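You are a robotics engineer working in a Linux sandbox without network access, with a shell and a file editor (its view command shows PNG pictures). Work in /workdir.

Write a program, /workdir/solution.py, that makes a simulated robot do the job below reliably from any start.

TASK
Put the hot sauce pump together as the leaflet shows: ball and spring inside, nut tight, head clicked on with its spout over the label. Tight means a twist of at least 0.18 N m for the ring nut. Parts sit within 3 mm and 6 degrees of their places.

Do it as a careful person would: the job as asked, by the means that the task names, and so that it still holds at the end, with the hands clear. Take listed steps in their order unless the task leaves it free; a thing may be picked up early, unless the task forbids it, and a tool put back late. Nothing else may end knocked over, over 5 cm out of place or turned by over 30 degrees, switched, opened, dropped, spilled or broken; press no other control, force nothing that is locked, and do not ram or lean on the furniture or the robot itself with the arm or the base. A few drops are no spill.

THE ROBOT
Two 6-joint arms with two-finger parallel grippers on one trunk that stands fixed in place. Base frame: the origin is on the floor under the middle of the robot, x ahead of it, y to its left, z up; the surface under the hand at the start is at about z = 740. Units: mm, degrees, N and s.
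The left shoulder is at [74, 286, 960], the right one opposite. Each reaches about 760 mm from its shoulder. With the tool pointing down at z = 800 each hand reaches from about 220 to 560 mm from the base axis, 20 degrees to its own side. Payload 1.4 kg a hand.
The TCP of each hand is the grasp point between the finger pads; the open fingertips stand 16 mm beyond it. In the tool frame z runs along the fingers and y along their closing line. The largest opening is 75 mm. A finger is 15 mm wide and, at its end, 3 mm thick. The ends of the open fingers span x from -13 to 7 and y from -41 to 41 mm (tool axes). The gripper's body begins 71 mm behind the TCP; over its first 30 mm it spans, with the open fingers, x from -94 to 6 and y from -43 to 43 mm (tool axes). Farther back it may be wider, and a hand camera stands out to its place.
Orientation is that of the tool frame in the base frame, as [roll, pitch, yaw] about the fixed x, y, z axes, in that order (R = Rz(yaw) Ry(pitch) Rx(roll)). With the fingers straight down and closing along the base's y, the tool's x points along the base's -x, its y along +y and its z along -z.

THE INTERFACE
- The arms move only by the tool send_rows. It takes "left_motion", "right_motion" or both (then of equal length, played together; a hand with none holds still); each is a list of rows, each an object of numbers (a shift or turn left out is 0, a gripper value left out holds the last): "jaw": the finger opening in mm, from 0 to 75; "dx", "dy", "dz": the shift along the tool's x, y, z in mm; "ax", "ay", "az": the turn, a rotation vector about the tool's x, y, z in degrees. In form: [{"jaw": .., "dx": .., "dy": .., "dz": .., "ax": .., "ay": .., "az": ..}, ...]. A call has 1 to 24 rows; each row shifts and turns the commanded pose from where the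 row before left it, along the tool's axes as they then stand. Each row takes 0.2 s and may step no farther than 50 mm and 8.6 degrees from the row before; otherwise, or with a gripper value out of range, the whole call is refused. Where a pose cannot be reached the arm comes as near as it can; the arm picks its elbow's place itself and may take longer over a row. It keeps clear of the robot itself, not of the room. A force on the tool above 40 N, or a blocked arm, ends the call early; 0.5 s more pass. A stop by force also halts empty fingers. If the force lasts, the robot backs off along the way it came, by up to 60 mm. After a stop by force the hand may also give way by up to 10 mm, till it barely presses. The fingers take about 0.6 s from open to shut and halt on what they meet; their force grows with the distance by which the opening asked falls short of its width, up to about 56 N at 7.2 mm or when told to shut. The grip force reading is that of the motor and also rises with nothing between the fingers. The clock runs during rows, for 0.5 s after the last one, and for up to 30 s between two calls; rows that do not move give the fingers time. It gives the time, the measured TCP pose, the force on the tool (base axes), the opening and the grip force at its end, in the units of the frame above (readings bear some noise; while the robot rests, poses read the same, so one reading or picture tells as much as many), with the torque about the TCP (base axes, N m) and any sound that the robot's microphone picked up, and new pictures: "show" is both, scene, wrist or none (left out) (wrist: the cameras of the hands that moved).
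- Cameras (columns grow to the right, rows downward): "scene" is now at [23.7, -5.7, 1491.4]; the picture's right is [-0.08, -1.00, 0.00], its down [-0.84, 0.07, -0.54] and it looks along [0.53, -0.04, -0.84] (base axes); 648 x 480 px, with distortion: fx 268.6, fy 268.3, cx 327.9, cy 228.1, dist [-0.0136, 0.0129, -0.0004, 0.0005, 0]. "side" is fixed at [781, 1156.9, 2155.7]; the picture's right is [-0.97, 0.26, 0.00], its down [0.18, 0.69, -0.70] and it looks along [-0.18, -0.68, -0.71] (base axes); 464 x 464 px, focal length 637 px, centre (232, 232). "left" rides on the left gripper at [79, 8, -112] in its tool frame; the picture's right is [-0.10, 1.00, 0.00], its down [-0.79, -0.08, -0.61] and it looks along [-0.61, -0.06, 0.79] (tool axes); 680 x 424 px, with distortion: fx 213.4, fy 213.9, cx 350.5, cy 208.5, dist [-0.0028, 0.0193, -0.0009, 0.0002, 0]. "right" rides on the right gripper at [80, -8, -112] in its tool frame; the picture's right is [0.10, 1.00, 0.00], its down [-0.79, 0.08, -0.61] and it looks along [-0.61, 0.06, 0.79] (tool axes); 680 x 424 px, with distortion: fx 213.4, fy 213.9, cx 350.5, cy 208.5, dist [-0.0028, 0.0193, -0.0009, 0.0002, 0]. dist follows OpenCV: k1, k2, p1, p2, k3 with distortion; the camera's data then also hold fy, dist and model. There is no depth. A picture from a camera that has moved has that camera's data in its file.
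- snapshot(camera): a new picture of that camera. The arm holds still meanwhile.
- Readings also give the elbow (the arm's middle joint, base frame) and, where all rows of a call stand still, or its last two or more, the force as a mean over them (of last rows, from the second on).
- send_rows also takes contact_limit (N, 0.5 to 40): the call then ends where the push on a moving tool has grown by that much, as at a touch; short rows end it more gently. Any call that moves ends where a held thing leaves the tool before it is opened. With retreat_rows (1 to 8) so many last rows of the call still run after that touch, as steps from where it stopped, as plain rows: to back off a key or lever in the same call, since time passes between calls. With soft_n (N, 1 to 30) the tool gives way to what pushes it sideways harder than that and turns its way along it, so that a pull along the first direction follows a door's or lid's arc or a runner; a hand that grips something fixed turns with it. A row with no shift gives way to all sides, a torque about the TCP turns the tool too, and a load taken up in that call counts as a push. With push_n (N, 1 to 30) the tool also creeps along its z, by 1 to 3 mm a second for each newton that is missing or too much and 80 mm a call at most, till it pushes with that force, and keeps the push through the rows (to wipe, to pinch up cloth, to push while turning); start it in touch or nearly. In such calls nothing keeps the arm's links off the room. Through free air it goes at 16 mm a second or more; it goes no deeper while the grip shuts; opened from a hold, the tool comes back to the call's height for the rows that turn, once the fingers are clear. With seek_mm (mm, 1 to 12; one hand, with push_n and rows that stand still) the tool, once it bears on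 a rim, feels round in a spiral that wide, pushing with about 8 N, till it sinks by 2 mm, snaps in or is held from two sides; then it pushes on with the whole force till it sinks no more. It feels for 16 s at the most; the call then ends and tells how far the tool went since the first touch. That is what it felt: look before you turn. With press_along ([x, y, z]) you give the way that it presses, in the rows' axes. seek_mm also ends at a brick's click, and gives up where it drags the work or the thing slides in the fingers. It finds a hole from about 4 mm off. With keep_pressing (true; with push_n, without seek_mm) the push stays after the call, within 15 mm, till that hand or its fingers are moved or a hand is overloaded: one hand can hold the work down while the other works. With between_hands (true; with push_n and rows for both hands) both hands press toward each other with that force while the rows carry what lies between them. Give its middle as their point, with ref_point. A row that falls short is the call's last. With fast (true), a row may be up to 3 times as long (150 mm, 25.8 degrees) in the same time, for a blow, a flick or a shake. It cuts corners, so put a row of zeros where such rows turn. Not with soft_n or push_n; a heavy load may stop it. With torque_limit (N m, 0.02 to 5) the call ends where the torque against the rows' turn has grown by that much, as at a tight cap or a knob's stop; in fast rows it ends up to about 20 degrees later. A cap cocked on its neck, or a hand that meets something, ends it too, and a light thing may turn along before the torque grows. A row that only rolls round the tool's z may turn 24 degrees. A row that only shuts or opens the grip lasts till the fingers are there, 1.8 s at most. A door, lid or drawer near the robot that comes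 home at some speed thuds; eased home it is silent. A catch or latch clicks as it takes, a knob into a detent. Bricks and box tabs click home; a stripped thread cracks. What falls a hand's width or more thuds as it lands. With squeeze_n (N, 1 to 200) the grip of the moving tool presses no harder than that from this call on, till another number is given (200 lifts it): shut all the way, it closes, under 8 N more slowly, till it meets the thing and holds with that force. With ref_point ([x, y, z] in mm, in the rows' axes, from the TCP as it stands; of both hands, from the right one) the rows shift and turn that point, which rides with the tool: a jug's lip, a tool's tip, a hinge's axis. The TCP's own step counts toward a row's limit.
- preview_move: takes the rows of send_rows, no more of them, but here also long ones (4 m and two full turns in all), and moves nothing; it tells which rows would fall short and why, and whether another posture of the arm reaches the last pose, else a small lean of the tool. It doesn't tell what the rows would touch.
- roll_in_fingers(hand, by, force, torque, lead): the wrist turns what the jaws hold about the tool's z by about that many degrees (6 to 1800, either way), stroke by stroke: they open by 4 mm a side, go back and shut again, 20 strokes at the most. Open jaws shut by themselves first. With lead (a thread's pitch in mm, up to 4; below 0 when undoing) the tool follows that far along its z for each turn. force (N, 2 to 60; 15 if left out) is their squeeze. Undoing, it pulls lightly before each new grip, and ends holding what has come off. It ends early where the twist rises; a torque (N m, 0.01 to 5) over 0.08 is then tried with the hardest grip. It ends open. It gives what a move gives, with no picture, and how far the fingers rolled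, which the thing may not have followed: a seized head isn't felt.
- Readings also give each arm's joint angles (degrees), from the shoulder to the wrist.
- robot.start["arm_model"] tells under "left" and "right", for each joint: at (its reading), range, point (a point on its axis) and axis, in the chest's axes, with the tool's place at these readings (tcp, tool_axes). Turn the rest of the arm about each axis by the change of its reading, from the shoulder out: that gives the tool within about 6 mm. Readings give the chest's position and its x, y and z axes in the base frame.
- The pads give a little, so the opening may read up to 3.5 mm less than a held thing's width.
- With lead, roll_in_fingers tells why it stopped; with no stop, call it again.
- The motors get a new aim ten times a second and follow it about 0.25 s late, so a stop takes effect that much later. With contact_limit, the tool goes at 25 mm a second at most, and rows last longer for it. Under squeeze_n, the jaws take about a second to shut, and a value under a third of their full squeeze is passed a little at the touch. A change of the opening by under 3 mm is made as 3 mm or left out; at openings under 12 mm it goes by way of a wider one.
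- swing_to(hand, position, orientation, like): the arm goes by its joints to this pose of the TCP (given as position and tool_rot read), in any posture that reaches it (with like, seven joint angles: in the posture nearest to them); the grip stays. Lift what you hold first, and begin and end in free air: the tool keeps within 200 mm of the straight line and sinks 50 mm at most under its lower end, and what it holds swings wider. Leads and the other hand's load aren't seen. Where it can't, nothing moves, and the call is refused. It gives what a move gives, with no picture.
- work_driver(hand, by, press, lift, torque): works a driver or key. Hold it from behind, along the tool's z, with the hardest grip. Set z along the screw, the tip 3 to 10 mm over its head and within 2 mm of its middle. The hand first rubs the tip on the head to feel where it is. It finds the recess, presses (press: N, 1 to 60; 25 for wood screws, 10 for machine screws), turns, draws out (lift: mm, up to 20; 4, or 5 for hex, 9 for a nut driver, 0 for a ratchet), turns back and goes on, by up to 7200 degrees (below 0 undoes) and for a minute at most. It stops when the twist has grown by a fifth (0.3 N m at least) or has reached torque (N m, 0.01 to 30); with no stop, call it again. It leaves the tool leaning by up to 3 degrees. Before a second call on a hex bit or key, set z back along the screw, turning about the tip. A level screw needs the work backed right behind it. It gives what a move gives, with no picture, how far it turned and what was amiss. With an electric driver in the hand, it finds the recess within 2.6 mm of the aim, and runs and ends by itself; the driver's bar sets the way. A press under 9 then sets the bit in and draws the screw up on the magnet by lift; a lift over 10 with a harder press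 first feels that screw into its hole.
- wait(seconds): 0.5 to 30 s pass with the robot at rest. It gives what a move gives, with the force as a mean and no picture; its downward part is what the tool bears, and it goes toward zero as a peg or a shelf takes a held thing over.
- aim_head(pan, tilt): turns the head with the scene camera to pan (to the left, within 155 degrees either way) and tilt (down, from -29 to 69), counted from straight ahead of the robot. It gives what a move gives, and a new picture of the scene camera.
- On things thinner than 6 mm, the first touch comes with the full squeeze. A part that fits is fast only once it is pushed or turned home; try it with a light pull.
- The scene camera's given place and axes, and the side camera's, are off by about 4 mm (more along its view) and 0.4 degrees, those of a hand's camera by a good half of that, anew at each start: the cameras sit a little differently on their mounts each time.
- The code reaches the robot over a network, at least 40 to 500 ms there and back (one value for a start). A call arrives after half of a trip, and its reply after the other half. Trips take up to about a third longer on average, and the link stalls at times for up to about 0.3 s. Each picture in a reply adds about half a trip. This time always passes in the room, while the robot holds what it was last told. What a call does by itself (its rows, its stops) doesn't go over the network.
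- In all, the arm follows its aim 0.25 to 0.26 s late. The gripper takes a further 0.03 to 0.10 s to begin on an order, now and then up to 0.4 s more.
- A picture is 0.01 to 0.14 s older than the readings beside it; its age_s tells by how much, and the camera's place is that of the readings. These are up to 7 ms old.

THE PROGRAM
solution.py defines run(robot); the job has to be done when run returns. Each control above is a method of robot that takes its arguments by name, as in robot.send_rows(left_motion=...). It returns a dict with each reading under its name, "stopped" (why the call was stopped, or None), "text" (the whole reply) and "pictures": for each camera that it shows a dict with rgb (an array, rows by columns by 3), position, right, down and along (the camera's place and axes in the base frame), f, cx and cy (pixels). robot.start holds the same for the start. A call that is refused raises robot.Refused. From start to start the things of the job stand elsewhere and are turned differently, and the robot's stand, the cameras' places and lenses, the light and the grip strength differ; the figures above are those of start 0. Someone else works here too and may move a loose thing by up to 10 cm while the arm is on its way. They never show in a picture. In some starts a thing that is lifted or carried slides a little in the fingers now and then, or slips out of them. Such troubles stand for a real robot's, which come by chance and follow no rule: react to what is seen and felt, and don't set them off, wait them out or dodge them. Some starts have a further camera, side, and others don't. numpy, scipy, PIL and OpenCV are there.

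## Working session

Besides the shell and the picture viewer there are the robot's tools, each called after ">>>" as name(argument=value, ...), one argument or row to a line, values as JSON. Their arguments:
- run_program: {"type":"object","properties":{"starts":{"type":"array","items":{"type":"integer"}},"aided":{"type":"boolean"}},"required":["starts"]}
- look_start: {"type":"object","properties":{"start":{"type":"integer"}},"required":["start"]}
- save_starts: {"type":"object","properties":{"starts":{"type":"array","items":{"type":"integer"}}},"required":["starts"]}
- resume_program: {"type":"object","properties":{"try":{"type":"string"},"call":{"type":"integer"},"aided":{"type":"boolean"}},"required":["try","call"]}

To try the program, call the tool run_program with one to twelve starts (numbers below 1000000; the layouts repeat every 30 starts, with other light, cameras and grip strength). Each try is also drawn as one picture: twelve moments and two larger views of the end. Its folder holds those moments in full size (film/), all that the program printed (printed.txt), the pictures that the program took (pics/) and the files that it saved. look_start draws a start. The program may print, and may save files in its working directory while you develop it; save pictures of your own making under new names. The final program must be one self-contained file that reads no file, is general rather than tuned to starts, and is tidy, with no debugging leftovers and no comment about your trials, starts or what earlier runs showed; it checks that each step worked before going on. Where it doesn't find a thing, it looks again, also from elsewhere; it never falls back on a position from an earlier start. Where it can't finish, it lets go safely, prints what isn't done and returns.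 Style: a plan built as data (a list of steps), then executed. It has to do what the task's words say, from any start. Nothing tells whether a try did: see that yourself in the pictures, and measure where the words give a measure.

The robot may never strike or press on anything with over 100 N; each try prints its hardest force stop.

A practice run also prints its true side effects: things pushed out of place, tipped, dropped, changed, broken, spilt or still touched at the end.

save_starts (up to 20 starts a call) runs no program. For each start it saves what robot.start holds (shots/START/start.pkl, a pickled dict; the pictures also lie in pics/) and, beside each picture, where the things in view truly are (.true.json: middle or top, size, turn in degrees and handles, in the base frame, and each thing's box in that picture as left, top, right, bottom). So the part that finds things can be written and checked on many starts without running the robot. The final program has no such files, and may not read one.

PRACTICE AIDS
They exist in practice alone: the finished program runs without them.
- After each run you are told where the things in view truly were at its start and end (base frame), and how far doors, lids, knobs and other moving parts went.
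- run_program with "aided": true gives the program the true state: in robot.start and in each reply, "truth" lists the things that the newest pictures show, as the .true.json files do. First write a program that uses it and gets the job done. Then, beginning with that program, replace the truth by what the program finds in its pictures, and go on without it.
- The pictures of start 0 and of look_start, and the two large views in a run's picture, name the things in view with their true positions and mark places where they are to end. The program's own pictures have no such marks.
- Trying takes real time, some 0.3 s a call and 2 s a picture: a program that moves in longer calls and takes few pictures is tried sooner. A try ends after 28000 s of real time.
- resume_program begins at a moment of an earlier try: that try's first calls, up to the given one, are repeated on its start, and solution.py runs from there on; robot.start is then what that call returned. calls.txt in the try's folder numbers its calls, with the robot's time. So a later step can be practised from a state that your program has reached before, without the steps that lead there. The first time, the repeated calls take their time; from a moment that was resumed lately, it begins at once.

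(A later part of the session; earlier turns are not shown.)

```bash
cd /workdir && cat src/a_geometry.py src/b_solids.py src/c_kinematics.py src/d_parts.py
```

```text
import copy
import itertools
import math
from dataclasses import dataclass
from functools import cached_property, partial

import cv2
import numpy as np
from scipy import ndimage
from scipy.spatial.transform import Rotation

# --------------------------------------------------------------------------- geometry (mm, degrees)

X, Y, Z = np.eye(3)
TABLE = 740.0


def norm(v):
    return float(np.linalg.norm(v))


def unit(v):
    v = np.asarray(v, float)
    return v / (np.linalg.norm(v, axis=-1, keepdims=True) + 1e-12)


def turn(vector):
    """Rotation matrix of a rotation vector."""
    return cv2.Rodrigues(np.radians(np.asarray(vector, float)))[0]


def turn_of(matrix):
    """Rotation vector of a rotation matrix."""
    return Rotation.from_matrix(matrix[:3, :3]).as_rotvec(degrees=True)


def frame(position=(0, 0, 0), axes=np.eye(3)):
    pose = np.eye(4)
    pose[:3, :3], pose[:3, 3] = axes, position
    return pose


def inverse(pose):
    return frame(-pose[:3, :3].T @ pose[:3, 3], pose[:3, :3].T)


def carry(pose, points):
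    return np.asarray(points, float) @ pose[:3, :3].T + pose[:3, 3]


def moved(pose, shift):
    return frame(pose[:3, 3] + shift, pose[:3, :3])


def nudged(pose, step):
    """The pose shifted by step[:3] and turned about its own origin by step[3:], in the outer axes."""
    return frame(pose[:3, 3] + step[:3], turn(step[3:]) @ pose[:3, :3])


def gap(pose, origin):
    """The step that nudges origin to pose."""
    return np.r_[pose[:3, 3] - origin[:3, 3], turn_of(pose[:3, :3] @ origin[:3, :3].T)]


def swing_onto(a, b):
    """The shortest rotation that takes direction a to direction b."""
    axis = np.cross(a, b)
    if norm(axis) < 1e-9:
        axis = np.cross(a, X if abs(unit(a)[0]) < 0.9 else Y)
    return turn(unit(axis) * angle_between(a, b))


def angle_between(a, b):
    return math.degrees(math.atan2(norm(np.cross(a, b)), np.dot(a, b)))


def bearing(v):
    return math.degrees(math.atan2(v[1], v[0]))


def toward(degrees):
    return np.array([math.cos(math.radians(degrees)), math.sin(math.radians(degrees)), 0.0])


def wrap(degrees, period=360.0):
    return (degrees + period / 2) % period - period / 2


def flat(v):
    return np.array([v[0], v[1], 0.0])


# --------------------------------------------------------------------------- solids and their edges
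# edges(eye) gives points, tangents, outward directions and whether each point lies on the outline
# (1: unless the thing itself lies behind it, 2: always);
# depth(eye, ends) gives how far each sight line from the eye to an end runs through the solid;
# distance(points) gives how far each point lies outside it.


def span_between(origin, step, low, high):
    step = np.where(np.abs(step) < 1e-9, 1e-9, step)
    a, b = (low - origin) / step, (high - origin) / step
    return np.minimum(a, b), np.maximum(a, b)


def span_within(origin, step, radius):
    a = np.einsum("ij,ij->i", step, step) + 1e-12
    b = step @ origin
    root = np.sqrt(np.maximum(b * b - a * (origin @ origin - radius ** 2), 0))
    return (-b - root) / a, (-b + root) / a


def overlap(*spans):
    low, high = 0.0, 1.0
    for a, b in spans:
        low, high = np.maximum(low, a), np.minimum(high, b)
    return np.maximum(high - low, 0)


def outside_of(*excesses):
    return np.sqrt(sum(np.maximum(e, 0) ** 2 for e in excesses)) + np.minimum(np.max(excesses, axis=0), 0)


def spokes(count):
    a = (np.arange(count) + 0.5) * 2 * math.pi / count
    return np.c_[np.cos(a), np.sin(a), np.zeros(count)]


def segment(a, b, outward, outline, pitch):
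    count = max(2, int(norm(b - a) / pitch))
    share = (np.arange(count)[:, None] + 0.5) / count
    return a + share * (b - a), np.tile(unit(b - a), (count, 1)), np.tile(outward, (count, 1)), np.full(count, int(outline))


@dataclass
class Round:
    """A cylinder along z, with a bore if that is given."""
    radius: float
    low: float
    high: float
    bore: float = 0.0
    rims: str = "low high"
    at: np.ndarray = None

    def edges(self, eye, pitch):
        found = []
        for name, z, up in (("low", self.low, -1), ("high", self.high, 1)):
            for radius, side in ((self.radius, 1), (self.bore, -1)):
                if radius and name in self.rims:
                    out = spokes(max(12, int(2 * math.pi * radius / pitch)))
                    points = radius * out + z * Z
                    wall_seen = side * np.einsum("ij,ij->i", out, eye - points) > 0
                    face_seen = up * (eye[2] - z) > 0
                    outward = side * out if face_seen else np.tile(up * Z, (len(out), 1))
                    keep = wall_seen | face_seen
                    found.append((points[keep], np.cross(Z, out)[keep], outward[keep], (wall_seen != face_seen)[keep] + 0))
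        away = norm(eye[:2])
        if away > self.radius:
            for side in (-1, 1):
                out = toward(bearing(eye) + side * math.degrees(math.acos(self.radius / away)))
                found.append(segment(self.radius * out + self.low * Z, self.radius * out + self.high * Z, out, True, pitch))
        return found

    def depth(self, eye, ends):
        step = ends - eye
        spans = [span_between(eye[2], step[:, 2], self.low, self.high), span_within(eye[:2], step[:, :2], self.radius)]
        inside = overlap(*spans)
        if self.bore:
            inside = inside - overlap(*spans, span_within(eye[:2], step[:, :2], self.bore))
        return inside * np.linalg.norm(step, axis=1)

    def distance(self, points):
        x, y, z = np.moveaxis(points, -1, 0)
        return outside_of(np.hypot(x, y) - self.radius, np.maximum(self.low - z, z - self.high))


@dataclass
class Block:
    """A box about the z axis."""
    half_x: float
    half_y: float
    low: float
    high: float
    creases: bool = True
    at: np.ndarray = None

    def edges(self, eye, pitch):
        low, high = np.array([-self.half_x, -self.half_y, self.low]), np.array([self.half_x, self.half_y, self.high])
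        seen, found = (eye < low, eye > high), []
        for along, i, j in ((0, 1, 2), (1, 0, 2), (2, 0, 1)):
            for m, n in ((0, 0), (0, 1), (1, 0), (1, 1)):
                if seen[m][i] + 0 + seen[n][j] in ((1, 2) if self.creases else (1,)):
                    a, outward = low.copy(), np.zeros(3)
                    a[i], a[j] = (low, high)[m][i], (low, high)[n][j]
                    b = a.copy()
                    b[along] = high[along]
                    outward[i if seen[n][j] else j] = 2 * (m if seen[n][j] else n) - 1
                    found.append(segment(a, b, outward, seen[m][i] != seen[n][j], 1.5 * pitch))
        return found

    def spans(self, eye, step, inset=0.0):
        halves = (self.half_x - inset, self.half_y - inset)
        return [span_between(eye[2], step[:, 2], self.low, self.high)] + [
            span_between(eye[i], step[:, i], -half, half) for i, half in enumerate(halves)]

    def depth(self, eye, ends):
        return overlap(*self.spans(eye, ends - eye)) * np.linalg.norm(ends - eye, axis=1)

    def across(self, points):
        return outside_of(np.abs(points[..., 0]) - self.half_x, np.abs(points[..., 1]) - self.half_y)

    def distance(self, points):
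        return outside_of(self.across(points), np.maximum(self.low - points[..., 2], points[..., 2] - self.high))


@dataclass
class Pot(Block):
    """An open box with rounded corners, whose rim shows as a bright line."""
    wall: float = 3.0
    corner: float = 4.5

    def edges(self, eye, pitch):
        half, found = np.array([self.half_x, self.half_y, 0.0]), []
        for out, along in ((X, Y), (-X, Y), (Y, X), (-Y, X)):
            run = (half - self.corner - 2) * along
            for inset, z, outward, on_rim in ((0, self.high, out, True), (self.wall, self.high, -out, True),
                                              (self.wall, self.low + 4.5, -out, False), (0.3, self.low + 0.7, out - Z, False)):
                middle = (half - inset) * out + z * Z
                found.append(segment(middle - run, middle + run, outward, 2 * on_rim, 1.5 * pitch))
        for signs in ((1, 1, 0), (1, -1, 0), (-1, 1, 0), (-1, -1, 0)):
            middle = (half - self.corner) * signs
            sides = Round(self.corner, self.low + 4, self.high - 4, rims="").edges(eye - middle, 1.5 * pitch)
            found += [(p + middle, t, o, 0 * outline) for p, t, o, outline in sides if (o[0] * signs >= 0).all()]
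        return found

    def depth(self, eye, ends):
        step, cut = ends - eye, self.half_x + self.half_y - self.corner
        spans = self.spans(eye, step) + [span_between(eye @ d, step @ d, -cut, cut) for d in (X + Y, X - Y)]
        return (overlap(*spans) - overlap(*spans, *self.spans(eye, step, self.wall))) * np.linalg.norm(step, axis=1)

    def across(self, points):
        return np.abs(super().across(points) + self.wall / 2) - self.wall / 2


@dataclass
class Sphere:
    radius: float
    at: np.ndarray = None

    def edges(self, eye, pitch):
        sine = self.radius / norm(eye)
        ring = spokes(max(12, int(2 * math.pi * self.radius / pitch))) @ swing_onto(Z, eye).T
        out = sine * unit(eye) + math.sqrt(max(1 - sine ** 2, 0)) * ring
        return [(self.radius * out, np.cross(unit(eye), ring), out, np.full(len(out), 1))]

    def depth(self, eye, ends):
        step = ends - eye
        return overlap(span_within(eye, step, self.radius)) * np.linalg.norm(step, axis=1)

    def distance(self, points):
        return np.linalg.norm(points, axis=-1) - self.radius


@dataclass
class Wires:
    """Bare edges that hide nothing: each a start, an end and an outward direction."""
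    lines: list
    at: np.ndarray = None

    def edges(self, eye, pitch):
        return [segment(a, b, outward, True, pitch) for a, b, outward in self.lines]

    def depth(self, eye, ends):
        return np.zeros(len(ends))


PLAIN, DARK, BRIGHT, RED, BLUE = (0, 0, 0), (-1, -1, -1), (1, 1, 1), (1, -0.7, -0.7), (-1, 0, 0.8)
WIRY = None


@dataclass
class Shape:
    """The solids of one thing. Its tint is the way its colour differs from what is usually behind it;
    a wiry thing stands out only by its texture."""
    solids: list
    tint: tuple = PLAIN

    def edges(self, eye, pitch):
        found = []
        for solid in self.solids:
            if solid.at is None:
                found += solid.edges(eye, pitch)
            else:
                axes = solid.at[:3, :3].T
                found += [(carry(solid.at, p), t @ axes, o @ axes, outline)
                          for p, t, o, outline in solid.edges(carry(inverse(solid.at), eye), pitch)]
        return [np.concatenate(column) for column in zip(*found)]

    def depth(self, eye, ends):
        total = np.zeros(len(ends))
        for solid in self.solids:
            if solid.at is None:
                total += solid.depth(eye, ends)
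            else:
                back = inverse(solid.at)
                total += solid.depth(carry(back, eye), carry(back, ends))
        return total

    def distance(self, points):
        return np.min([solid.distance(points if solid.at is None else carry(inverse(solid.at), points))
                       for solid in self.solids], axis=0)


# --------------------------------------------------------------------------- the arms' build

HANDS = ("left", "right")
MIRROR = {"left": -1, "right": 1}
SHOULDER = {"left": np.array([60.0, 300.0, 959.6]), "right": np.array([60.0, -300.0, 959.6])}
JOINT_LOW = np.array([-148.0, -88.0, 2.0, -88.0, 2.0, -118.0])
JOINT_HIGH = np.array([173.0, 118.0, 175.0, 88.0, 178.0, 118.0])
JOINT_ZERO = np.array([0.0, 0.0, 0.0, 0.0, 90.0, 0.0])
JOINT_AXIS = (2, 1, 1, 1, 0, 2)
LINK = np.array([(0, 0, 0), (20.5, 0, 0), (0, 0, 264), (-60, 0, 244.9), (0, 0, 74), (0, 0, 166)], float)
TCP_OFFSET = np.array([44.0, 0.0, 0.0])
FINGER_TIP = 16.0
FINGER_BACK = 6.0
# A finger's sections in the tool frame: z, its thickness, and x of its slanted edge.
FINGER = np.array([(16, 3.0, -2.0), (13, 3.6, -5.2), (6, 4.9, -11.9), (-4, 6.5, -19.6), (-15, 9.2, -26.4),
                   (-30, 15.8, -36.4), (-45, 22.0, -47.5), (-71, 32.0, -94.0)])
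FINGER_CORNERS = np.array([(FINGER_BACK, 0, FINGER_TIP), (FINGER[0, 2], 0, FINGER_TIP)])


def about(axis, degrees):
    """Rotation matrices about x, y or z (0, 1, 2), for any array of angles."""
    a = np.radians(degrees)
    i, j = (axis + 1) % 3, (axis + 2) % 3
    m = np.zeros(np.shape(a) + (3, 3))
    m[..., axis, axis] = 1
    m[..., i, i] = m[..., j, j] = np.cos(a)
    m[..., j, i], m[..., i, j] = np.sin(a), -np.sin(a)
    return m


def frames(positions, axes):
    poses = np.zeros(np.broadcast_shapes(np.shape(positions)[:-1], np.shape(axes)[:-2]) + (4, 4))
    poses[..., :3, :3], poses[..., :3, 3], poses[..., 3, 3] = axes, positions, 1
    return poses


def joint_sign(hand, index):
    return 1 if JOINT_AXIS[index] == 1 else MIRROR[hand]


def joint_frames(hand, joints):
    """Place and axes of each joint, for any array of postures."""
    joints = np.asarray(joints, float)
    place, axes, found = SHOULDER[hand], np.eye(3), []
    for i, axis in enumerate(JOINT_AXIS):
        place = place + axes @ LINK[i]
        axes = axes @ about(axis, joint_sign(hand, i) * (joints[..., i] - JOINT_ZERO[i]))
        found.append((place, axes))
    return found


def tool_pose(hand, joints):
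    place, axes = joint_frames(hand, joints)[-1]
    return frames(place + axes @ TCP_OFFSET, axes)


def posture_for(hand, poses):
    """Joint angles for any array of tool poses; not-a-number where a pose is out of reach."""
    axes = poses[..., :3, :3]
    wrist = poses[..., :3, 3] - axes @ (TCP_OFFSET + LINK[5]) - SHOULDER[hand]
    heading = np.degrees(np.arctan2(wrist[..., 1], wrist[..., 0]))
    axes = about(2, -heading) @ axes
    side = -np.degrees(np.arcsin(np.clip(axes[..., 1, 2], -1, 1)))
    pitch = np.arctan2(axes[..., 0, 2], axes[..., 2, 2]) % (2 * math.pi)
    rest = about(0, -side) @ about(1, -np.degrees(pitch)) @ axes
    roll = np.degrees(np.arctan2(rest[..., 1, 0], rest[..., 0, 0]))
    out = np.hypot(wrist[..., 0], wrist[..., 1]) - LINK[1, 0] - LINK[4, 2] * np.sin(pitch)
    up = wrist[..., 2] - LINK[4, 2] * np.cos(pitch)
    upper, fore = norm(LINK[2]), norm(LINK[3])
    cosine = (out ** 2 + up ** 2 - upper ** 2 - fore ** 2) / (2 * upper * fore)
    bend = np.arccos(np.where(np.abs(cosine) <= 1, cosine, np.nan))
    shoulder = np.degrees(np.arctan2(out, up) - np.arctan2(fore * np.sin(bend), upper + fore * np.cos(bend)))
    elbow = np.degrees(bend + math.atan2(-LINK[3, 0], LINK[3, 2]))
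    m = MIRROR[hand]
    return np.stack([m * heading, shoulder, elbow, np.degrees(pitch) - shoulder - elbow, 90 + m * side, m * roll], -1)


def room_in_joints(joints):
    """Degrees to the nearest joint stop or to a straight elbow; far below zero when out of reach."""
    room = np.minimum(joints - JOINT_LOW, JOINT_HIGH - joints).min(-1)
    return np.nan_to_num(np.minimum(room, (joints[..., 2] - 22.0) / 2), nan=-90.0)


def pointing(heading, tilt):
    """Tool axes with the fingers down, leaning by tilt toward the heading, and the camera behind them."""
    return about(2, heading) @ about(1, -np.asarray(tilt, float)) @ np.diag([-1.0, 1.0, -1.0])


def finger_outline(opening):
    """The fingers' edges as the hand's own camera sees them."""
    lines = []
    for side in (-1, 1):
        back = [np.array([FINGER_BACK, side * (opening / 2 + thick), z]) for z, thick, _ in FINGER[1:-1]]
        slant = [np.array([x, side * opening / 2, z]) for z, _, x in FINGER[1:-1]]
        lines += [(a, b, side * Y) for a, b in zip(back, back[1:])]
        lines += [(a, b, -side * Y) for a, b in zip(slant, slant[1:])]
    return Shape([Wires(lines)], DARK)


def gripper_hulls(opening):
    """Corner points of convex pieces that cover the gripper, in the tool frame."""
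    hulls = [np.array([(x, y, z) for x in (-94, 8) for y in (-50, 50) for z in (-68, -100)], float)]
    for side in (-1, 1):
        rings = [[(FINGER_BACK, side * opening / 2, z), (FINGER_BACK, side * (opening / 2 + thick), z),
                  (x, side * opening / 2, z)] for z, thick, x in FINGER]
        hulls += [np.array(a + b) for a, b in zip(rings, rings[1:])]
    return hulls


def hand_spheres(opening):
    """Centres and radii of spheres that cover the fingers, the gripper's body and the camera, in the tool frame."""
    spheres = []
    for z in (14, 9, 3, -4, -12, -21, -31, -43, -57):
        thick, slant = (np.interp(-z, -FINGER[:, 0], FINGER[:, i]) for i in (1, 2))
        r = thick / 2
        for x in np.linspace(FINGER_BACK - r, slant + r, 2 if z > 0 else 3):
            spheres += [(x, side * (opening / 2 + r), z, r - min(z, 0) / 15) for side in (-1, 1)]
    spheres += [(x, y, -86, 22) for x in (-78, -44, -10) for y in (-40, 0, 40)]
    spheres += [(-44, 0, -120, 45), (-44, 0, -166, 48), (20, 0, -128, 22), (52, 0, -128, 20)]
    spheres += [(87, y, -118, 20) for y in (-14, 14)]
    return np.array(spheres, float)


def arm_spheres(hand, joints, spheres):
    """Centres, for any array of postures, and radii of the given tool-frame spheres and of those along the arm."""
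    chain = joint_frames(hand, joints)
    place, axes = chain[-1]
    on_tool = place[..., None, :] + (spheres[:, :3] + TCP_OFFSET) @ np.swapaxes(axes, -1, -2)
    on_links = [chain[3][0] + share * (chain[2][0] - chain[3][0]) for share in (0, 0.25, 0.5, 0.75, 1)]
    return np.concatenate([on_tool, np.stack(on_links, -2)], -2), np.r_[spheres[:, 3], np.full(len(on_links), 55.0)]


# --------------------------------------------------------------------------- the things of the job
# Each thing's frame has its origin at the middle of its foot and z up along its axis.


@dataclass
class Pinch:
    height: float               # where on the thing's axis the pads take it
    width: float
    depth: float                # how far behind the fingertips that point lies
    floor: float = 1.0          # the fingertips stay above this height
    squeeze: float = 30.0


@dataclass
class Kind:
    shape: Shape
    height: float
    radius: float
    cue: str                    # what makes it stand out from the table
    levels: tuple               # the heights at which that cue is looked for
    symmetry: float = 0.0       # the turn about z that maps it onto itself; 0: any
    pinch: Pinch = None
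    lying: tuple = None         # on its side: how high its foot's middle lies, and the angle of its axis to the vertical
    side_pinch: Pinch = None    # how it is taken then
    plate: float = 0.0          # the height of a flat top on which other things may stand


def tube(start, end, radius):
    start, end = np.array(start, float), np.array(end, float)
    return Round(radius, 0, norm(end - start), rims="", at=frame(start, swing_onto(Z, end - start)))


def socket(x, y, radius, top):
    return Round(radius, 14, top, radius - 3, rims="high", at=frame((x, y, 0)))


JAR, LID, BARREL, BALL, SPRING, PLUNGER, NUT, COLLAR, HEAD, BOARD, LEAFLET = (
    "jar", "lid", "barrel", "ball", "spring", "plunger", "nut", "collar", "head", "board", "leaflet")
KINDS = {
    LID: Kind(Shape([Block(56, 76, 8, 12, creases=False), Round(21, 12, 30, 17.1)], DARK), 30, 94, "dark", (11,), 180,
              Pinch(22, 42, 7, floor=13.5, squeeze=200), plate=12),
    BOARD: Kind(Shape([Block(80, 65, 0, 14), socket(-45, 35.5, 15, 44), socket(45, 35.5, 17, 26),
                       socket(-45, -35.5, 16.5, 26)], BLUE), 44, 103, "blue", (13,), 360, plate=14),
    JAR: Kind(Shape([Pot(55, 75, 0, 113)], BRIGHT), 113, 93, "texture", (112,), 180, Pinch(102, 4, 8, squeeze=200)),
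    LEAFLET: Kind(Shape([Block(210, 25, 0, 306, at=frame(axes=turn(-30 * X)) @ frame(25 * Y)),
                         Block(225, 120, 0, 5, at=frame(115 * Y))]), 265, 290, "white", (8,), 360),
    NUT: Kind(Shape([Round(25, 0, 20.6, 7.9)], DARK), 21, 25, "dark", (18,), pinch=Pinch(11, 50, 7, floor=2, squeeze=45)),
    HEAD: Kind(Shape([Round(16, 0, 16.6, rims="low"), Round(19, 16.6, 27.3), tube((0, -18, 20.5), (0, -88, 20.5), 5.8),
                      tube((0, -97, 14), (0, -97, 3), 5.0)], RED), 29, 103, "red", (21,), 360,
               Pinch(22, 38, 10, squeeze=200)),
    COLLAR: Kind(Shape([Round(12, 0, 14, 8.3)], RED), 14, 12, "red", (9,), pinch=Pinch(7, 24, 5.5, floor=0),
                 lying=(12, 90), side_pinch=Pinch(7, 24, 5, floor=0)),
    BARREL: Kind(Shape([Round(11.8, 0, 25, rims="low"), Round(16.2, 25, 101.5, 14.2, rims="low"),
                        Round(19.8, 101.5, 104, 14.2)]), 104, 20, "texture", (102.5, 102.5, 10),
                 pinch=Pinch(102.7, 39.6, 8, squeeze=40), lying=(14.9, 87.3), side_pinch=Pinch(55, 32.4, 8)),
    PLUNGER: Kind(Shape([Round(13, 0, 15), Round(6.9, 15, 81, rims="high")]), 81, 13, "texture", (10, 45, 76),
                  pinch=Pinch(66, 13.8, 10, squeeze=40), lying=(13.3, 94.5), side_pinch=Pinch(48, 13.8, 5, squeeze=40)),
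    SPRING: Kind(Shape([Round(11.5, 0, 40)], WIRY), 40, 11.5, "texture", (8, 32), pinch=Pinch(31, 23, 9),
                 lying=(11.5, 90), side_pinch=Pinch(22, 23, 7)),
    BALL: Kind(Shape([Sphere(7, frame((0, 0, 7)))]), 14, 7, "texture", (7,), pinch=Pinch(7, 14, 4.5, floor=-1, squeeze=20)),
}
BULKY = (LID, BOARD, JAR, LEAFLET)
LABEL = np.array([(x, -75, z) for x in np.linspace(-36, 36, 9) for z in (55, 62, 71, 78)], float)
```

```bash
cd /workdir && cat src/e_view.py src/f_world.py src/g_rig.py
```

```text
# --------------------------------------------------------------------------- fitting shapes to pictures

EDGE_NOISE = 0.45       # px
OUTLINE_BIAS = 0.25     # px by which blur may swell or shrink a whole outline
WIRY_BIAS = 2.0         # the same for an outline of texture
FARFETCHED = 6.0        # standard deviations from the expected pose beyond which a fit is not believed


def sampled(image, pixels):
    """The image's values at any array of pixel places."""
    places = np.asarray(pixels, np.float32).reshape(-1, 2)
    rows = np.zeros((len(places) // 512 + 1, 512, 2), np.float32)
    rows.reshape(-1, 2)[:len(places)] = places
    values = cv2.remap(image, rows, None, cv2.INTER_LINEAR).reshape((-1,) + image.shape[2:])
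    return values[:len(places)].reshape(np.shape(pixels)[:-1] + image.shape[2:])


def step_up(value, threshold, softness):
    return np.clip(0.5 + (value - threshold) / (2 * softness), 0, 1)


class View:
    """One picture of a hand's camera. Points are given in the camera's frame."""

    def __init__(self, picture):
        self.focal = np.array([picture["f"], picture.get("fy", picture["f"])], float)
        self.centre = np.array([picture["cx"], picture["cy"]], float)
        self.lens = np.array(picture.get("dist", np.zeros(5)), float)
        self.colour = cv2.GaussianBlur(picture["rgb"].astype(np.float32), (0, 0), 0.7)
        self.slope = np.dstack([cv2.Sobel(self.colour, -1, *order, ksize=1) / 2 for order in ((1, 0), (0, 1))])
        self.busy = np.sqrt(2 * (self.slope ** 2).mean(2))
        self.knee = max(2.2, 2.5 * float(np.median(self.busy)))
        self.free = np.ones(self.busy.shape, np.uint8)

    @cached_property
    def texture(self):
        """Near 1 in and between edges that lie close together, near 0 on smooth or wholly blue surfaces."""
        not_blue = cv2.dilate(step_up(self.colour[..., 0] / (self.colour[..., 2] + 1), 0.78, 0.08), np.ones((3, 3)))
        edgy = not_blue * self.busy ** 2 / (self.busy ** 2 + (1.2 * self.knee) ** 2)
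        closed = cv2.morphologyEx(edgy, cv2.MORPH_CLOSE, cv2.getStructuringElement(cv2.MORPH_ELLIPSE, (7, 7)))
        return cv2.GaussianBlur(closed, (0, 0), 0.8)

    def pixels(self, points):
        p = points[..., :2] / np.maximum(points[..., 2:], 1.0)
        x, y = p[..., :1], p[..., 1:]
        k1, k2, p1, p2, k3 = self.lens
        r = np.minimum(x * x + y * y, 5.0)
        skew = np.concatenate([2 * p1 * x * y + p2 * (r + 2 * x * x), p1 * (r + 2 * y * y) + 2 * p2 * x * y], -1)
        return (p * (1 + r * (k1 + r * (k2 + r * k3))) + skew) * self.focal + self.centre

    def cover(self, hulls):
        """Leave out the parts of the picture that show these convex pieces."""
        for hull in hulls:
            cv2.fillConvexPoly(self.free, cv2.convexHull(np.round(self.pixels(hull)).astype(np.int32)), 0)
        self.free = cv2.erode(self.free, np.ones((5, 5), np.uint8))

    def shows(self, points):
        pixels = np.round(self.pixels(points)).astype(int)
        inside = (points[..., 2] > 20) & (pixels >= 4).all(-1) & (pixels < np.array(self.free.shape[::-1]) - 4).all(-1)
        inside &= np.linalg.norm(points[..., :2], axis=-1) < 2 * points[..., 2]
        pixels[~inside] = 0
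        return inside & (self.free[pixels[..., 1], pixels[..., 0]] > 0)

    def strength(self, pixels, normals, outline, tint):
        """How much of an edge lies across each normal, at each of the places given for it (edge, place, 2)."""
        if tint is WIRY:
            inner, outer = (sampled(self.texture, pixels + beyond * normals) for beyond in (0.3, 2.3))
            return 8 * self.knee * np.maximum(inner - outer, 0)
        dx, dy = sampled(self.slope[..., :3], pixels), sampled(self.slope[..., 3:], pixels)
        nx, ny = normals[..., :1], normals[..., 1:]
        across, along = dx * nx + dy * ny, dy * nx - dx * ny
        value = np.sqrt((across ** 2).mean(-1)) - 0.7 * np.sqrt((along ** 2).mean(-1))
        return np.where(outline & (across @ np.array(tint, np.float32) > 0), 0, np.maximum(value, 0))


@dataclass
class Edges:
    """A shape's edge points that a view should show."""
    points: np.ndarray
    pixels: np.ndarray
    normals: np.ndarray
    outline: np.ndarray
    share: float


def edges_in(view, shape, pose, blockers=(), spacing=2.5):
    eye = inverse(pose)[:3, 3]
    points, tangents, outward, outline = shape.edges(eye, max(1.0, spacing * norm(eye) / view.focal[0]))
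    facing = shape.depth(eye, points + 0.15 * outward + 0.3 * unit(eye - points)) < 0.05
    points, tangents, outward, outline = points[facing], tangents[facing], outward[facing], outline[facing]
    outline = outline > (shape.depth(eye, eye + 3 * (points + 0.7 * outward - eye)) > 0.05)
    if shape.tint is WIRY:
        points, tangents, outward, outline = points[outline], tangents[outline], outward[outline], outline[outline]
    ahead = carry(pose, points)
    seen = view.shows(ahead)
    for other, back in blockers:
        if seen.any():
            seen[seen] = other.depth(back[:3, 3], carry(back, ahead[seen])) < 0.8
    pixels = view.pixels(ahead[seen])
    normals = unit(view.pixels(carry(pose, points[seen] + 0.1 * tangents[seen])) - pixels)[:, ::-1] * (-1, 1)
    side = ((view.pixels(carry(pose, points[seen] + 0.1 * outward[seen])) - pixels) * normals).sum(1)
    return Edges(points[seen], pixels, normals * np.sign(side)[:, None], outline[seen], seen.sum() / max(len(seen), 1))


def nearest_edges(view, edges, tint, reach):
    """For each edge point the offset along its normal to the likeliest edge in the picture, and its weight."""
    offsets = np.arange(-math.ceil(2.5 * reach) - 1, math.ceil(2.5 * reach) + 2.0)
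    places = edges.pixels[:, None] + offsets[:, None] * edges.normals[:, None]
    value = view.strength(places, edges.normals[:, None], edges.outline[:, None], tint)
    inner = value[:, 1:-1]
    weight = ((inner >= value[:, :-2]) & (inner > value[:, 2:])) * inner ** 2 / (inner ** 2 + view.knee ** 2)
    i, j = np.arange(len(value)), (weight * np.exp(-0.5 * (offsets[1:-1] / reach) ** 2)).argmax(1)
    a, b, c = value[i, j], value[i, j + 1], value[i, j + 2]
    return offsets[j + 1] + np.clip(0.5 * (a - c) / np.minimum(a - 2 * b + c, -1e-6), -0.5, 0.5), weight[i, j]


def pixel_rates(view, edges, pose):
    """How far each edge point moves along its normal as the pose is nudged."""
    ahead = carry(pose, edges.points)
    lateral = edges.normals * view.focal / ahead[:, 2:]
    rates = np.c_[lateral, -(lateral * ahead[:, :2]).sum(1) / ahead[:, 2]]
    return np.c_[rates, np.radians(np.cross(ahead - pose[:3, 3], rates))]


@dataclass
class Fit:
    """A shape fitted to a view. For a step s from the expected pose, its misfit is s.weight.s - 2 pull.s."""
    pose: np.ndarray
    score: float = 0.0
    weight: np.ndarray = None
    pull: np.ndarray = None
    edges: Edges = None


def fit_from(view, shape, pose, expected, spread, blockers, reaches):
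    prior = np.zeros((7, 7))
    prior[:6, :6], prior[6, 6] = np.linalg.inv(spread), (WIRY_BIAS if shape.tint is WIRY else OUTLINE_BIAS) ** -2
    bias = 0.0
    for reach in reaches:
        edges = edges_in(view, shape, pose, blockers)
        if len(edges.points) < 6:
            return Fit(pose)
        offsets, strength = nearest_edges(view, edges, shape.tint, reach)
        rates, step = np.c_[pixel_rates(view, edges, pose), edges.outline], np.r_[np.zeros(6), bias]
        so_far = np.r_[gap(pose, expected), 0.0]
        for _ in range(3):
            weights = strength / (1 + ((rates @ step - offsets) / (0.6 * reach)) ** 2) / EDGE_NOISE ** 2
            weight, pull = rates.T @ (rates * weights[:, None]), rates.T @ (weights * offsets)
            step = np.linalg.solve(weight + prior, pull - prior @ so_far)
        pose, bias = nudged(pose, step[:6]), step[6]
    if gap(pose, expected) @ prior[:6, :6] @ gap(pose, expected) > FARFETCHED ** 2:
        return Fit(expected, edges=edges)
    score = float(np.mean(strength * np.exp(-0.5 * ((rates @ step - offsets) / 0.6) ** 2)))
    pull = pull + weight @ so_far
    through_bias = weight[:6, 6] / (weight[6, 6] + prior[6, 6])
    return Fit(pose, score, weight[:6, :6] - np.outer(through_bias, weight[6, :6]), pull[:6] - through_bias * pull[6], edges)


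def likely_shifts(view, shape, pose, spread, blockers):
    """The likeliest nudges of the pose, within its spread, that slide the shape's image onto edges."""
    edges = edges_in(view, shape, pose, blockers, 4.0)
    if len(edges.points) < 5:
        return []
    middle = carry(pose, edges.points).mean(0)
    rates = pixel_rates(view, Edges(np.tile(edges.points.mean(0), (2, 1)), None, np.eye(2), None, 1), pose)
    scatter = rates @ spread @ rates.T + 0.3 * np.eye(2)
    reach = np.minimum(3.2 * np.sqrt(np.diag(scatter)), 45.0)
    if reach.max() < 3.5:
        return [np.zeros(6)]
    stride = 1.0 if reach.max() < 15 or middle[2] > 12 * np.ptp(edges.points, axis=0).max() else 1.5
    grid = np.stack(np.meshgrid(*[stride * np.arange(-int(r / stride), int(r / stride) + 1) for r in reach]), -1)
    pick = slice(None, None, len(edges.points) // 90 + 1)
    value = view.strength(edges.pixels[pick, None, None] + grid, edges.normals[pick, None, None],
                          edges.outline[pick, None, None], shape.tint)
    value = cv2.GaussianBlur((value / (value + 1.5 * view.knee)).mean(0), (0, 0), 0.9)
    value *= np.exp(-0.02 * np.einsum("...i,ij,...j", grid, np.linalg.inv(scatter), grid))
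    peaks = np.argwhere(value == ndimage.maximum_filter(value, 5))
    peaks = sorted(map(tuple, peaks), key=lambda p: -value[p])[:3]
    return [spread @ rates.T @ np.linalg.solve(scatter, grid[p]) for p in peaks if value[p] >= 0.6 * value[peaks[0]]]


def fit_shape(view, shape, expected, spread, blockers=()):
    """The best fit of a shape whose pose is expected with this covariance."""
    edges = edges_in(view, shape, expected, blockers, 6.0)
    if len(edges.points) < 4:
        return Fit(expected)
    rates = pixel_rates(view, edges, expected)
    doubt = math.sqrt(np.einsum("ij,jk,ik->i", rates, spread, rates).max())
    widest = min(doubt, 0.08 * np.ptp(edges.pixels, axis=0).max())
    reaches = [r for r in (6, 4, 3, 2) if r < 1.5 * widest] + [1.4, 1, 1]
    fits = [fit_from(view, shape, nudged(expected, step), expected, spread, blockers, reaches)
            for step in likely_shifts(view, shape, expected, spread, blockers)]
    return max(fits + [Fit(expected, edges=edges)], key=lambda fit: fit.score)


# --------------------------------------------------------------------------- what is known, as a Kalman filter
# Its state holds each arm's joint errors (lasting offsets, and play that changes with every move),
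# each camera's seat on its hand, and each thing's pose on what carries it.

JOINT_OFFSET = np.array([1.0, 1.0, 1.0, 2.2, 2.2, 2.2])
JOINT_PLAY = np.array([0.18, 0.08, 0.08, 0.1, 0.1, 0.12])
CAMERA_SEAT = (2.2, 2.2, 2.2, 0.3, 0.3, 0.3)
ON_TABLE = (8.0, 8.0, 0.15, 0.1, 0.1, 4.0)
GOOD_FIT = 0.36


def camera_of(hand):
    return hand + " camera"


@dataclass
class Node:
    slot: slice
    parent: str = None
    pose: np.ndarray = None


class World:
    def __init__(self):
        names = [camera_of(hand) for hand in HANDS] + list(KINDS)
        self.nodes = {hand: Node(slice(12 * i, 12 * i + 12)) for i, hand in enumerate(HANDS)}
        self.nodes.update({name: Node(slice(24 + 6 * i, 30 + 6 * i)) for i, name in enumerate(names)})
        self.cov = np.diag(np.r_[JOINT_OFFSET, JOINT_PLAY, JOINT_OFFSET, JOINT_PLAY, np.ones(6 * len(names))] ** 2)
        self.joints = {}
        self.error = {hand: np.zeros(12) for hand in HANDS}

    def known(self):
        return [name for name in KINDS if self.nodes[name].pose is not None]

    def standing(self):
        return [name for name in self.known() if self.root(name) not in HANDS]

    def held_by(self, hand):
        return next((name for name in self.known() if self.nodes[name].parent == hand), None)

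    def root(self, name):
        parent = self.nodes[name].parent
        return name if parent is None else self.root(parent)

    def posture(self, hand):
        return self.joints[hand] + self.error[hand][:6] + self.error[hand][6:]

    def pose(self, name):
        if name is None:
            return np.eye(4)
        if name in HANDS:
            return tool_pose(name, self.posture(name))
        return self.pose(self.nodes[name].parent) @ self.nodes[name].pose

    def put(self, name, pose, spread, parent=None):
        """Set a pose anew, given in the base frame, with spreads along and about its parent's axes."""
        node = self.nodes[name]
        node.parent, node.pose = parent, inverse(self.pose(parent)) @ pose
        self.cov[node.slot, :] = self.cov[:, node.slot] = 0
        self.loosen(name, spread)

    def loosen(self, name, spread):
        slot = self.nodes[name].slot
        self.cov[slot, slot] += np.diag(np.square(spread)) if np.ndim(spread) == 1 else spread

    def slack(self, name, size=1.0):
        """Covariance of the way a thing may have slid in the fingers, or been jostled where it stands."""
        node = self.nodes[name]
        if node.parent in HANDS:
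            about_tcp = np.eye(6)
            about_tcp[:3, 3:] = np.radians(np.cross(np.eye(3), node.pose[:3, 3] - 8 * Z)).T
            return about_tcp @ np.diag(np.square(size * np.array([2.0, 0.4, 3.0, 1.0, 6.0, 4.0]))) @ about_tcp.T
        return np.diag(np.square(size * np.array((2, 2, 3, 3, 3, 3) if node.parent else (5, 5, 0.05, 0.05, 0.05, 3))))

    def forget(self, name):
        self.nodes[name].parent = self.nodes[name].pose = None

    def adopt(self, other):
        self.nodes, self.cov, self.error = other.nodes, other.cov, other.error

    def arm_moved(self, hand, joints, shaken=False, drift=0.008):
        travel = np.abs(joints - self.joints.get(hand, joints))
        kept = np.r_[np.ones(6), np.exp(-(travel + 2.0 * shaken) / 0.4)]
        slot = self.nodes[hand].slot
        self.joints[hand] = joints
        self.error[hand] *= kept
        self.cov[slot, :] *= kept[:, None]
        self.cov[:, slot] *= kept
        play = np.sqrt(JOINT_PLAY ** 2 * (1 - kept[6:] ** 2) + 0.02 ** 2)
        self.loosen(hand, np.r_[np.full(6, drift * math.sqrt(travel.sum())), play])

    def revisit(self, shot):
        """Take the arm to stand as it stood for an earlier picture."""
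        self.arm_moved(shot.hand, shot.joints, drift=0.0)

    def camera_at(self, shot):
        return tool_pose(shot.hand, shot.joints + self.error[shot.hand][:6]) @ self.nodes[camera_of(shot.hand)].pose

    def motion(self, name, point):
        """How a point that rides on a node shifts and turns with each element of the state."""
        rates = np.zeros((6, len(self.cov)))
        while name is not None:
            node = self.nodes[name]
            if name in HANDS:
                for i, (place, axes) in enumerate(joint_frames(name, self.posture(name))):
                    axis = joint_sign(name, i) * axes[:, JOINT_AXIS[i]]
                    column = np.r_[np.radians(np.cross(axis, point - place)), axis]
                    rates[:, node.slot.start + i] = rates[:, node.slot.start + 6 + i] = column
            else:
                axes, lever = self.pose(node.parent)[:3, :3], point - self.pose(name)[:3, 3]
                rates[:, node.slot] = np.block([[axes, np.radians(np.cross(axes.T, lever)).T], [0 * axes, axes]])
            name = node.parent
        return rates

    def seen_from(self, name, observer):
        """A node's pose in another's frame, and how that is nudged by each element of the state."""
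        pose, base = self.pose(name), self.pose(observer)
        rates = self.motion(name, pose[:3, 3]) - self.motion(observer, pose[:3, 3])
        return inverse(base) @ pose, np.kron(np.eye(2), base[:3, :3].T) @ rates

    def blockers(self, camera, name):
        """The other things that may stand in the line of sight to this one."""
        eye = self.pose(camera)
        target = carry(inverse(eye) @ self.pose(name), Z * KINDS[name].height / 2)
        found = []
        for other in self.known():
            pose = inverse(eye) @ self.pose(other)
            middle = carry(pose, Z * KINDS[other].height / 2)
            nearest = target * np.clip(middle @ target / (target @ target), 0, 1)
            sizes = [math.hypot(KINDS[n].radius, KINDS[n].height / 2) for n in (name, other)]
            if other != name and norm(middle - nearest) < sum(sizes):
                found.append((KINDS[other].shape, inverse(pose)))
        return found

    def fit(self, view, hand, name, shape=None, slack=None):
        """Fit a thing where it is expected in a hand's picture, were its pose loosened by the slack."""
        expected, rates = self.seen_from(name, camera_of(hand))
        blockers = [] if shape else self.blockers(camera_of(hand), name)
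        spread = rates @ self.cov @ rates.T + model_doubt(expected)
        if slack is not None:
            own = rates[:, self.nodes[name].slot]
            spread += own @ slack @ own.T
        return fit_shape(view, shape or KINDS[name].shape, expected, spread, blockers)

    def absorb(self, hand, name, fit):
        """Take in a fit that was made just now."""
        expected, rates = self.seen_from(name, camera_of(hand))
        spread = rates @ self.cov @ rates.T + model_doubt(expected)
        gain = self.cov @ rates.T @ np.linalg.inv(np.eye(6) + fit.weight @ spread)
        change = gain @ fit.pull
        self.cov -= gain @ fit.weight @ rates @ self.cov
        self.cov = (self.cov + self.cov.T) / 2
        for key, node in self.nodes.items():
            if key in HANDS:
                self.error[key] += change[node.slot]
            elif node.pose is not None:
                node.pose = nudged(node.pose, change[node.slot])


def model_doubt(pose):
    """Covariance of the errors that remain in a fit however many edges it has; they grow with the range."""
    distance, ray = norm(pose[:3, 3]), unit(pose[:3, 3])
    doubt = np.diag(np.repeat([max(distance, 120) / 900, 0.15], 3) ** 2)
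    doubt[:3, :3] += np.outer(ray, ray) * (distance / 350) ** 2
    return doubt


# --------------------------------------------------------------------------- moving the arms
# Postures are true joint angles; the motors are told them less the joint offsets known so far.
# The joints stick, so moves that must end accurately carry a fading shake that frees them.

STIFFNESS = np.array([1.4, 1.4, 1.4, 0.175, 0.175, 0.175])     # N m a degree
SHAKE = np.array([0.6, 1.5, -1.5, 1.4, 1.1, 2.2])
ROW_NAMES = ("dx", "dy", "dz", "ax", "ay", "az")
ROWS_A_CALL = 24
OPEN = 75.0


class Trouble(Exception):
    """A step did not go as it should."""


def between(a, b, share):
    return nudged(a, share * gap(b, a))


class Rig:
    def __init__(self, robot, world):
        self.robot, self.world = robot, world
        self.reply, self.aim, self.goal, self.trim = None, {}, {}, {hand: np.zeros(6) for hand in HANDS}
        self.take(robot.start)
        for hand in HANDS:
            self.lose_aim(hand)

    def take(self, reply, shaken=None):
        self.reply = reply
        for hand in HANDS:
            self.world.arm_moved(hand, np.delete(np.array(reply[hand + "_joint angles"], float), 2), hand == shaken)
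        return reply

    def width(self, hand):
        return self.reply[hand + "_width"]

    def target(self, hand):
        """The tool pose that the arm was last sent to."""
        return tool_pose(hand, self.goal[hand])

    def read_pose(self, hand):
        axes = Rotation.from_euler("xyz", self.reply[hand + "_tool_rot"], degrees=True).as_matrix()
        return frame(self.reply[hand + "_position"], axes)

    def lose_aim(self, hand):
        """After a move that the robot ended by itself, carry on from where the arm stands."""
        self.aim[hand] = tool_pose(hand, self.world.joints[hand])
        self.goal[hand] = self.world.posture(hand)

    def motor_angles(self, hand, postures):
        return np.clip(postures - self.world.error[hand][:6] + self.trim[hand], JOINT_LOW + 0.5, JOINT_HIGH - 0.5)

    def play(self, hand, postures, extra=0.0, jaw=None, shaken=False, **options):
        """Send one row for each posture, with extra degrees on top of each."""
        postures = np.array(postures)
        rows = []
        for pose in tool_pose(hand, self.motor_angles(hand, postures) + extra):
            step = inverse(self.aim[hand]) @ pose
            count = math.ceil(max(norm(step[:3, 3]) / 48, norm(turn_of(step)) / 8.3, 0.1))
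            for share in np.arange(count):
                part = inverse(between(np.eye(4), step, share / count)) @ between(np.eye(4), step, (share + 1) / count)
                rows.append(dict(zip(ROW_NAMES, map(float, np.r_[part[:3, 3], turn_of(part)]))))
            self.aim[hand] = pose
        self.goal[hand] = postures[-1]
        if jaw is not None:
            rows[0]["jaw"] = float(jaw)
        show = options.pop("show", "none")
        for first in range(0, len(rows), ROWS_A_CALL):
            last = first + ROWS_A_CALL >= len(rows)
            reply = self.robot.send_rows(**{hand + "_motion": rows[first:first + ROWS_A_CALL]}, **options,
                                         show=show if last else "none")
            self.take(reply, hand if shaken else None)
            if reply["stopped"]:
                self.lose_aim(hand)
                raise Trouble(f"the {hand} arm stopped: {reply['stopped']}")
        return reply

    def hold(self, hand, count=1, **options):
        """Rows that leave the aim where it is."""
        row = {"dz": 0.0} if "jaw" not in options else {"jaw": float(options.pop("jaw"))}
        return self.take(self.robot.send_rows(**{hand + "_motion": [row] * count}, **options))

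    def set_jaw(self, hand, opening, **options):
        self.hold(hand, 3, jaw=np.clip(opening, 0, OPEN), **options)

    def anchor(self, hand):
        """Tell the robot the aim outright, so that later rows start from a known pose."""
        angles = self.motor_angles(hand, self.goal[hand])
        pose = tool_pose(hand, angles)
        try:
            self.take(self.robot.swing_to(
                hand=hand, position=pose[:3, 3].tolist(), like=np.insert(angles, 2, 0.0).tolist(),
                orientation=Rotation.from_matrix(pose[:3, :3]).as_euler("xyz", degrees=True).tolist()))
            self.aim[hand] = pose
        except self.robot.Refused:
            pass

    def line_to(self, hand, pose, pace):
        """Postures along the straight line from the present goal to a tool pose."""
        start = self.target(hand)
        step = gap(pose, start)
        count = math.ceil(max(norm(step[:3]) / pace, norm(step[3:]) / (pace / 4), 0.1))
        postures = posture_for(hand, np.array([nudged(start, step * (i + 1) / count) for i in range(count)]))
        if room_in_joints(postures).min() < -2:
            raise Trouble(f"the {hand} arm cannot reach that far")
        return postures

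    def glide(self, hand, pose, pace=12.0, **options):
        return self.play(hand, self.line_to(hand, pose, pace), **options)

    def ease(self, hand, pose, pace=6.0, shake=1.0, fade=14, force=(0, 0, 0), **options):
        """Glide to a pose, exerting the force, under a shake that then fades out."""
        postures = self.line_to(hand, pose, pace)
        postures = np.r_[postures, np.tile(postures[-1], (fade + 1, 1))]
        left = np.arange(len(postures))[::-1]
        beat = np.where((left[:, None] + np.array([1, 0, 0, 0, 1, 1])) // 2 % 2, 1, -1)
        size = SHAKE + (0, max(0.0, math.sin(math.radians(postures[-1, 1])) - 0.4), 0, 0, 0, 0)
        extra = shake * size * beat * np.minimum(left / fade, 1)[:, None] ** 0.8
        return self.play(hand, postures, extra + self.yielding(hand, postures[-1], force), shaken=True, **options)

    def learn_sag(self, hand):
        """After an eased move in free air: aim off by part of what the joints still fall short."""
        short = self.goal[hand] - self.world.joints[hand] - self.world.error[hand][:6]
        step = np.clip(short, -1.5, 1.5) * (0.3 + 0.5 * short ** 2 / (short ** 2 + 0.3))
        self.trim[hand] = np.clip(self.trim[hand] + step, -2.5, 2.5)

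    def yielding(self, hand, posture, force):
        """Degrees by which to aim beyond a posture so that the TCP exerts this force."""
        tcp = tool_pose(hand, posture)[:3, 3]
        torques = [joint_sign(hand, i) * axes[:, JOINT_AXIS[i]] @ np.cross(tcp - place, force) / 1000
                   for i, (place, axes) in enumerate(joint_frames(hand, posture))]
        return torques / STIFFNESS
```

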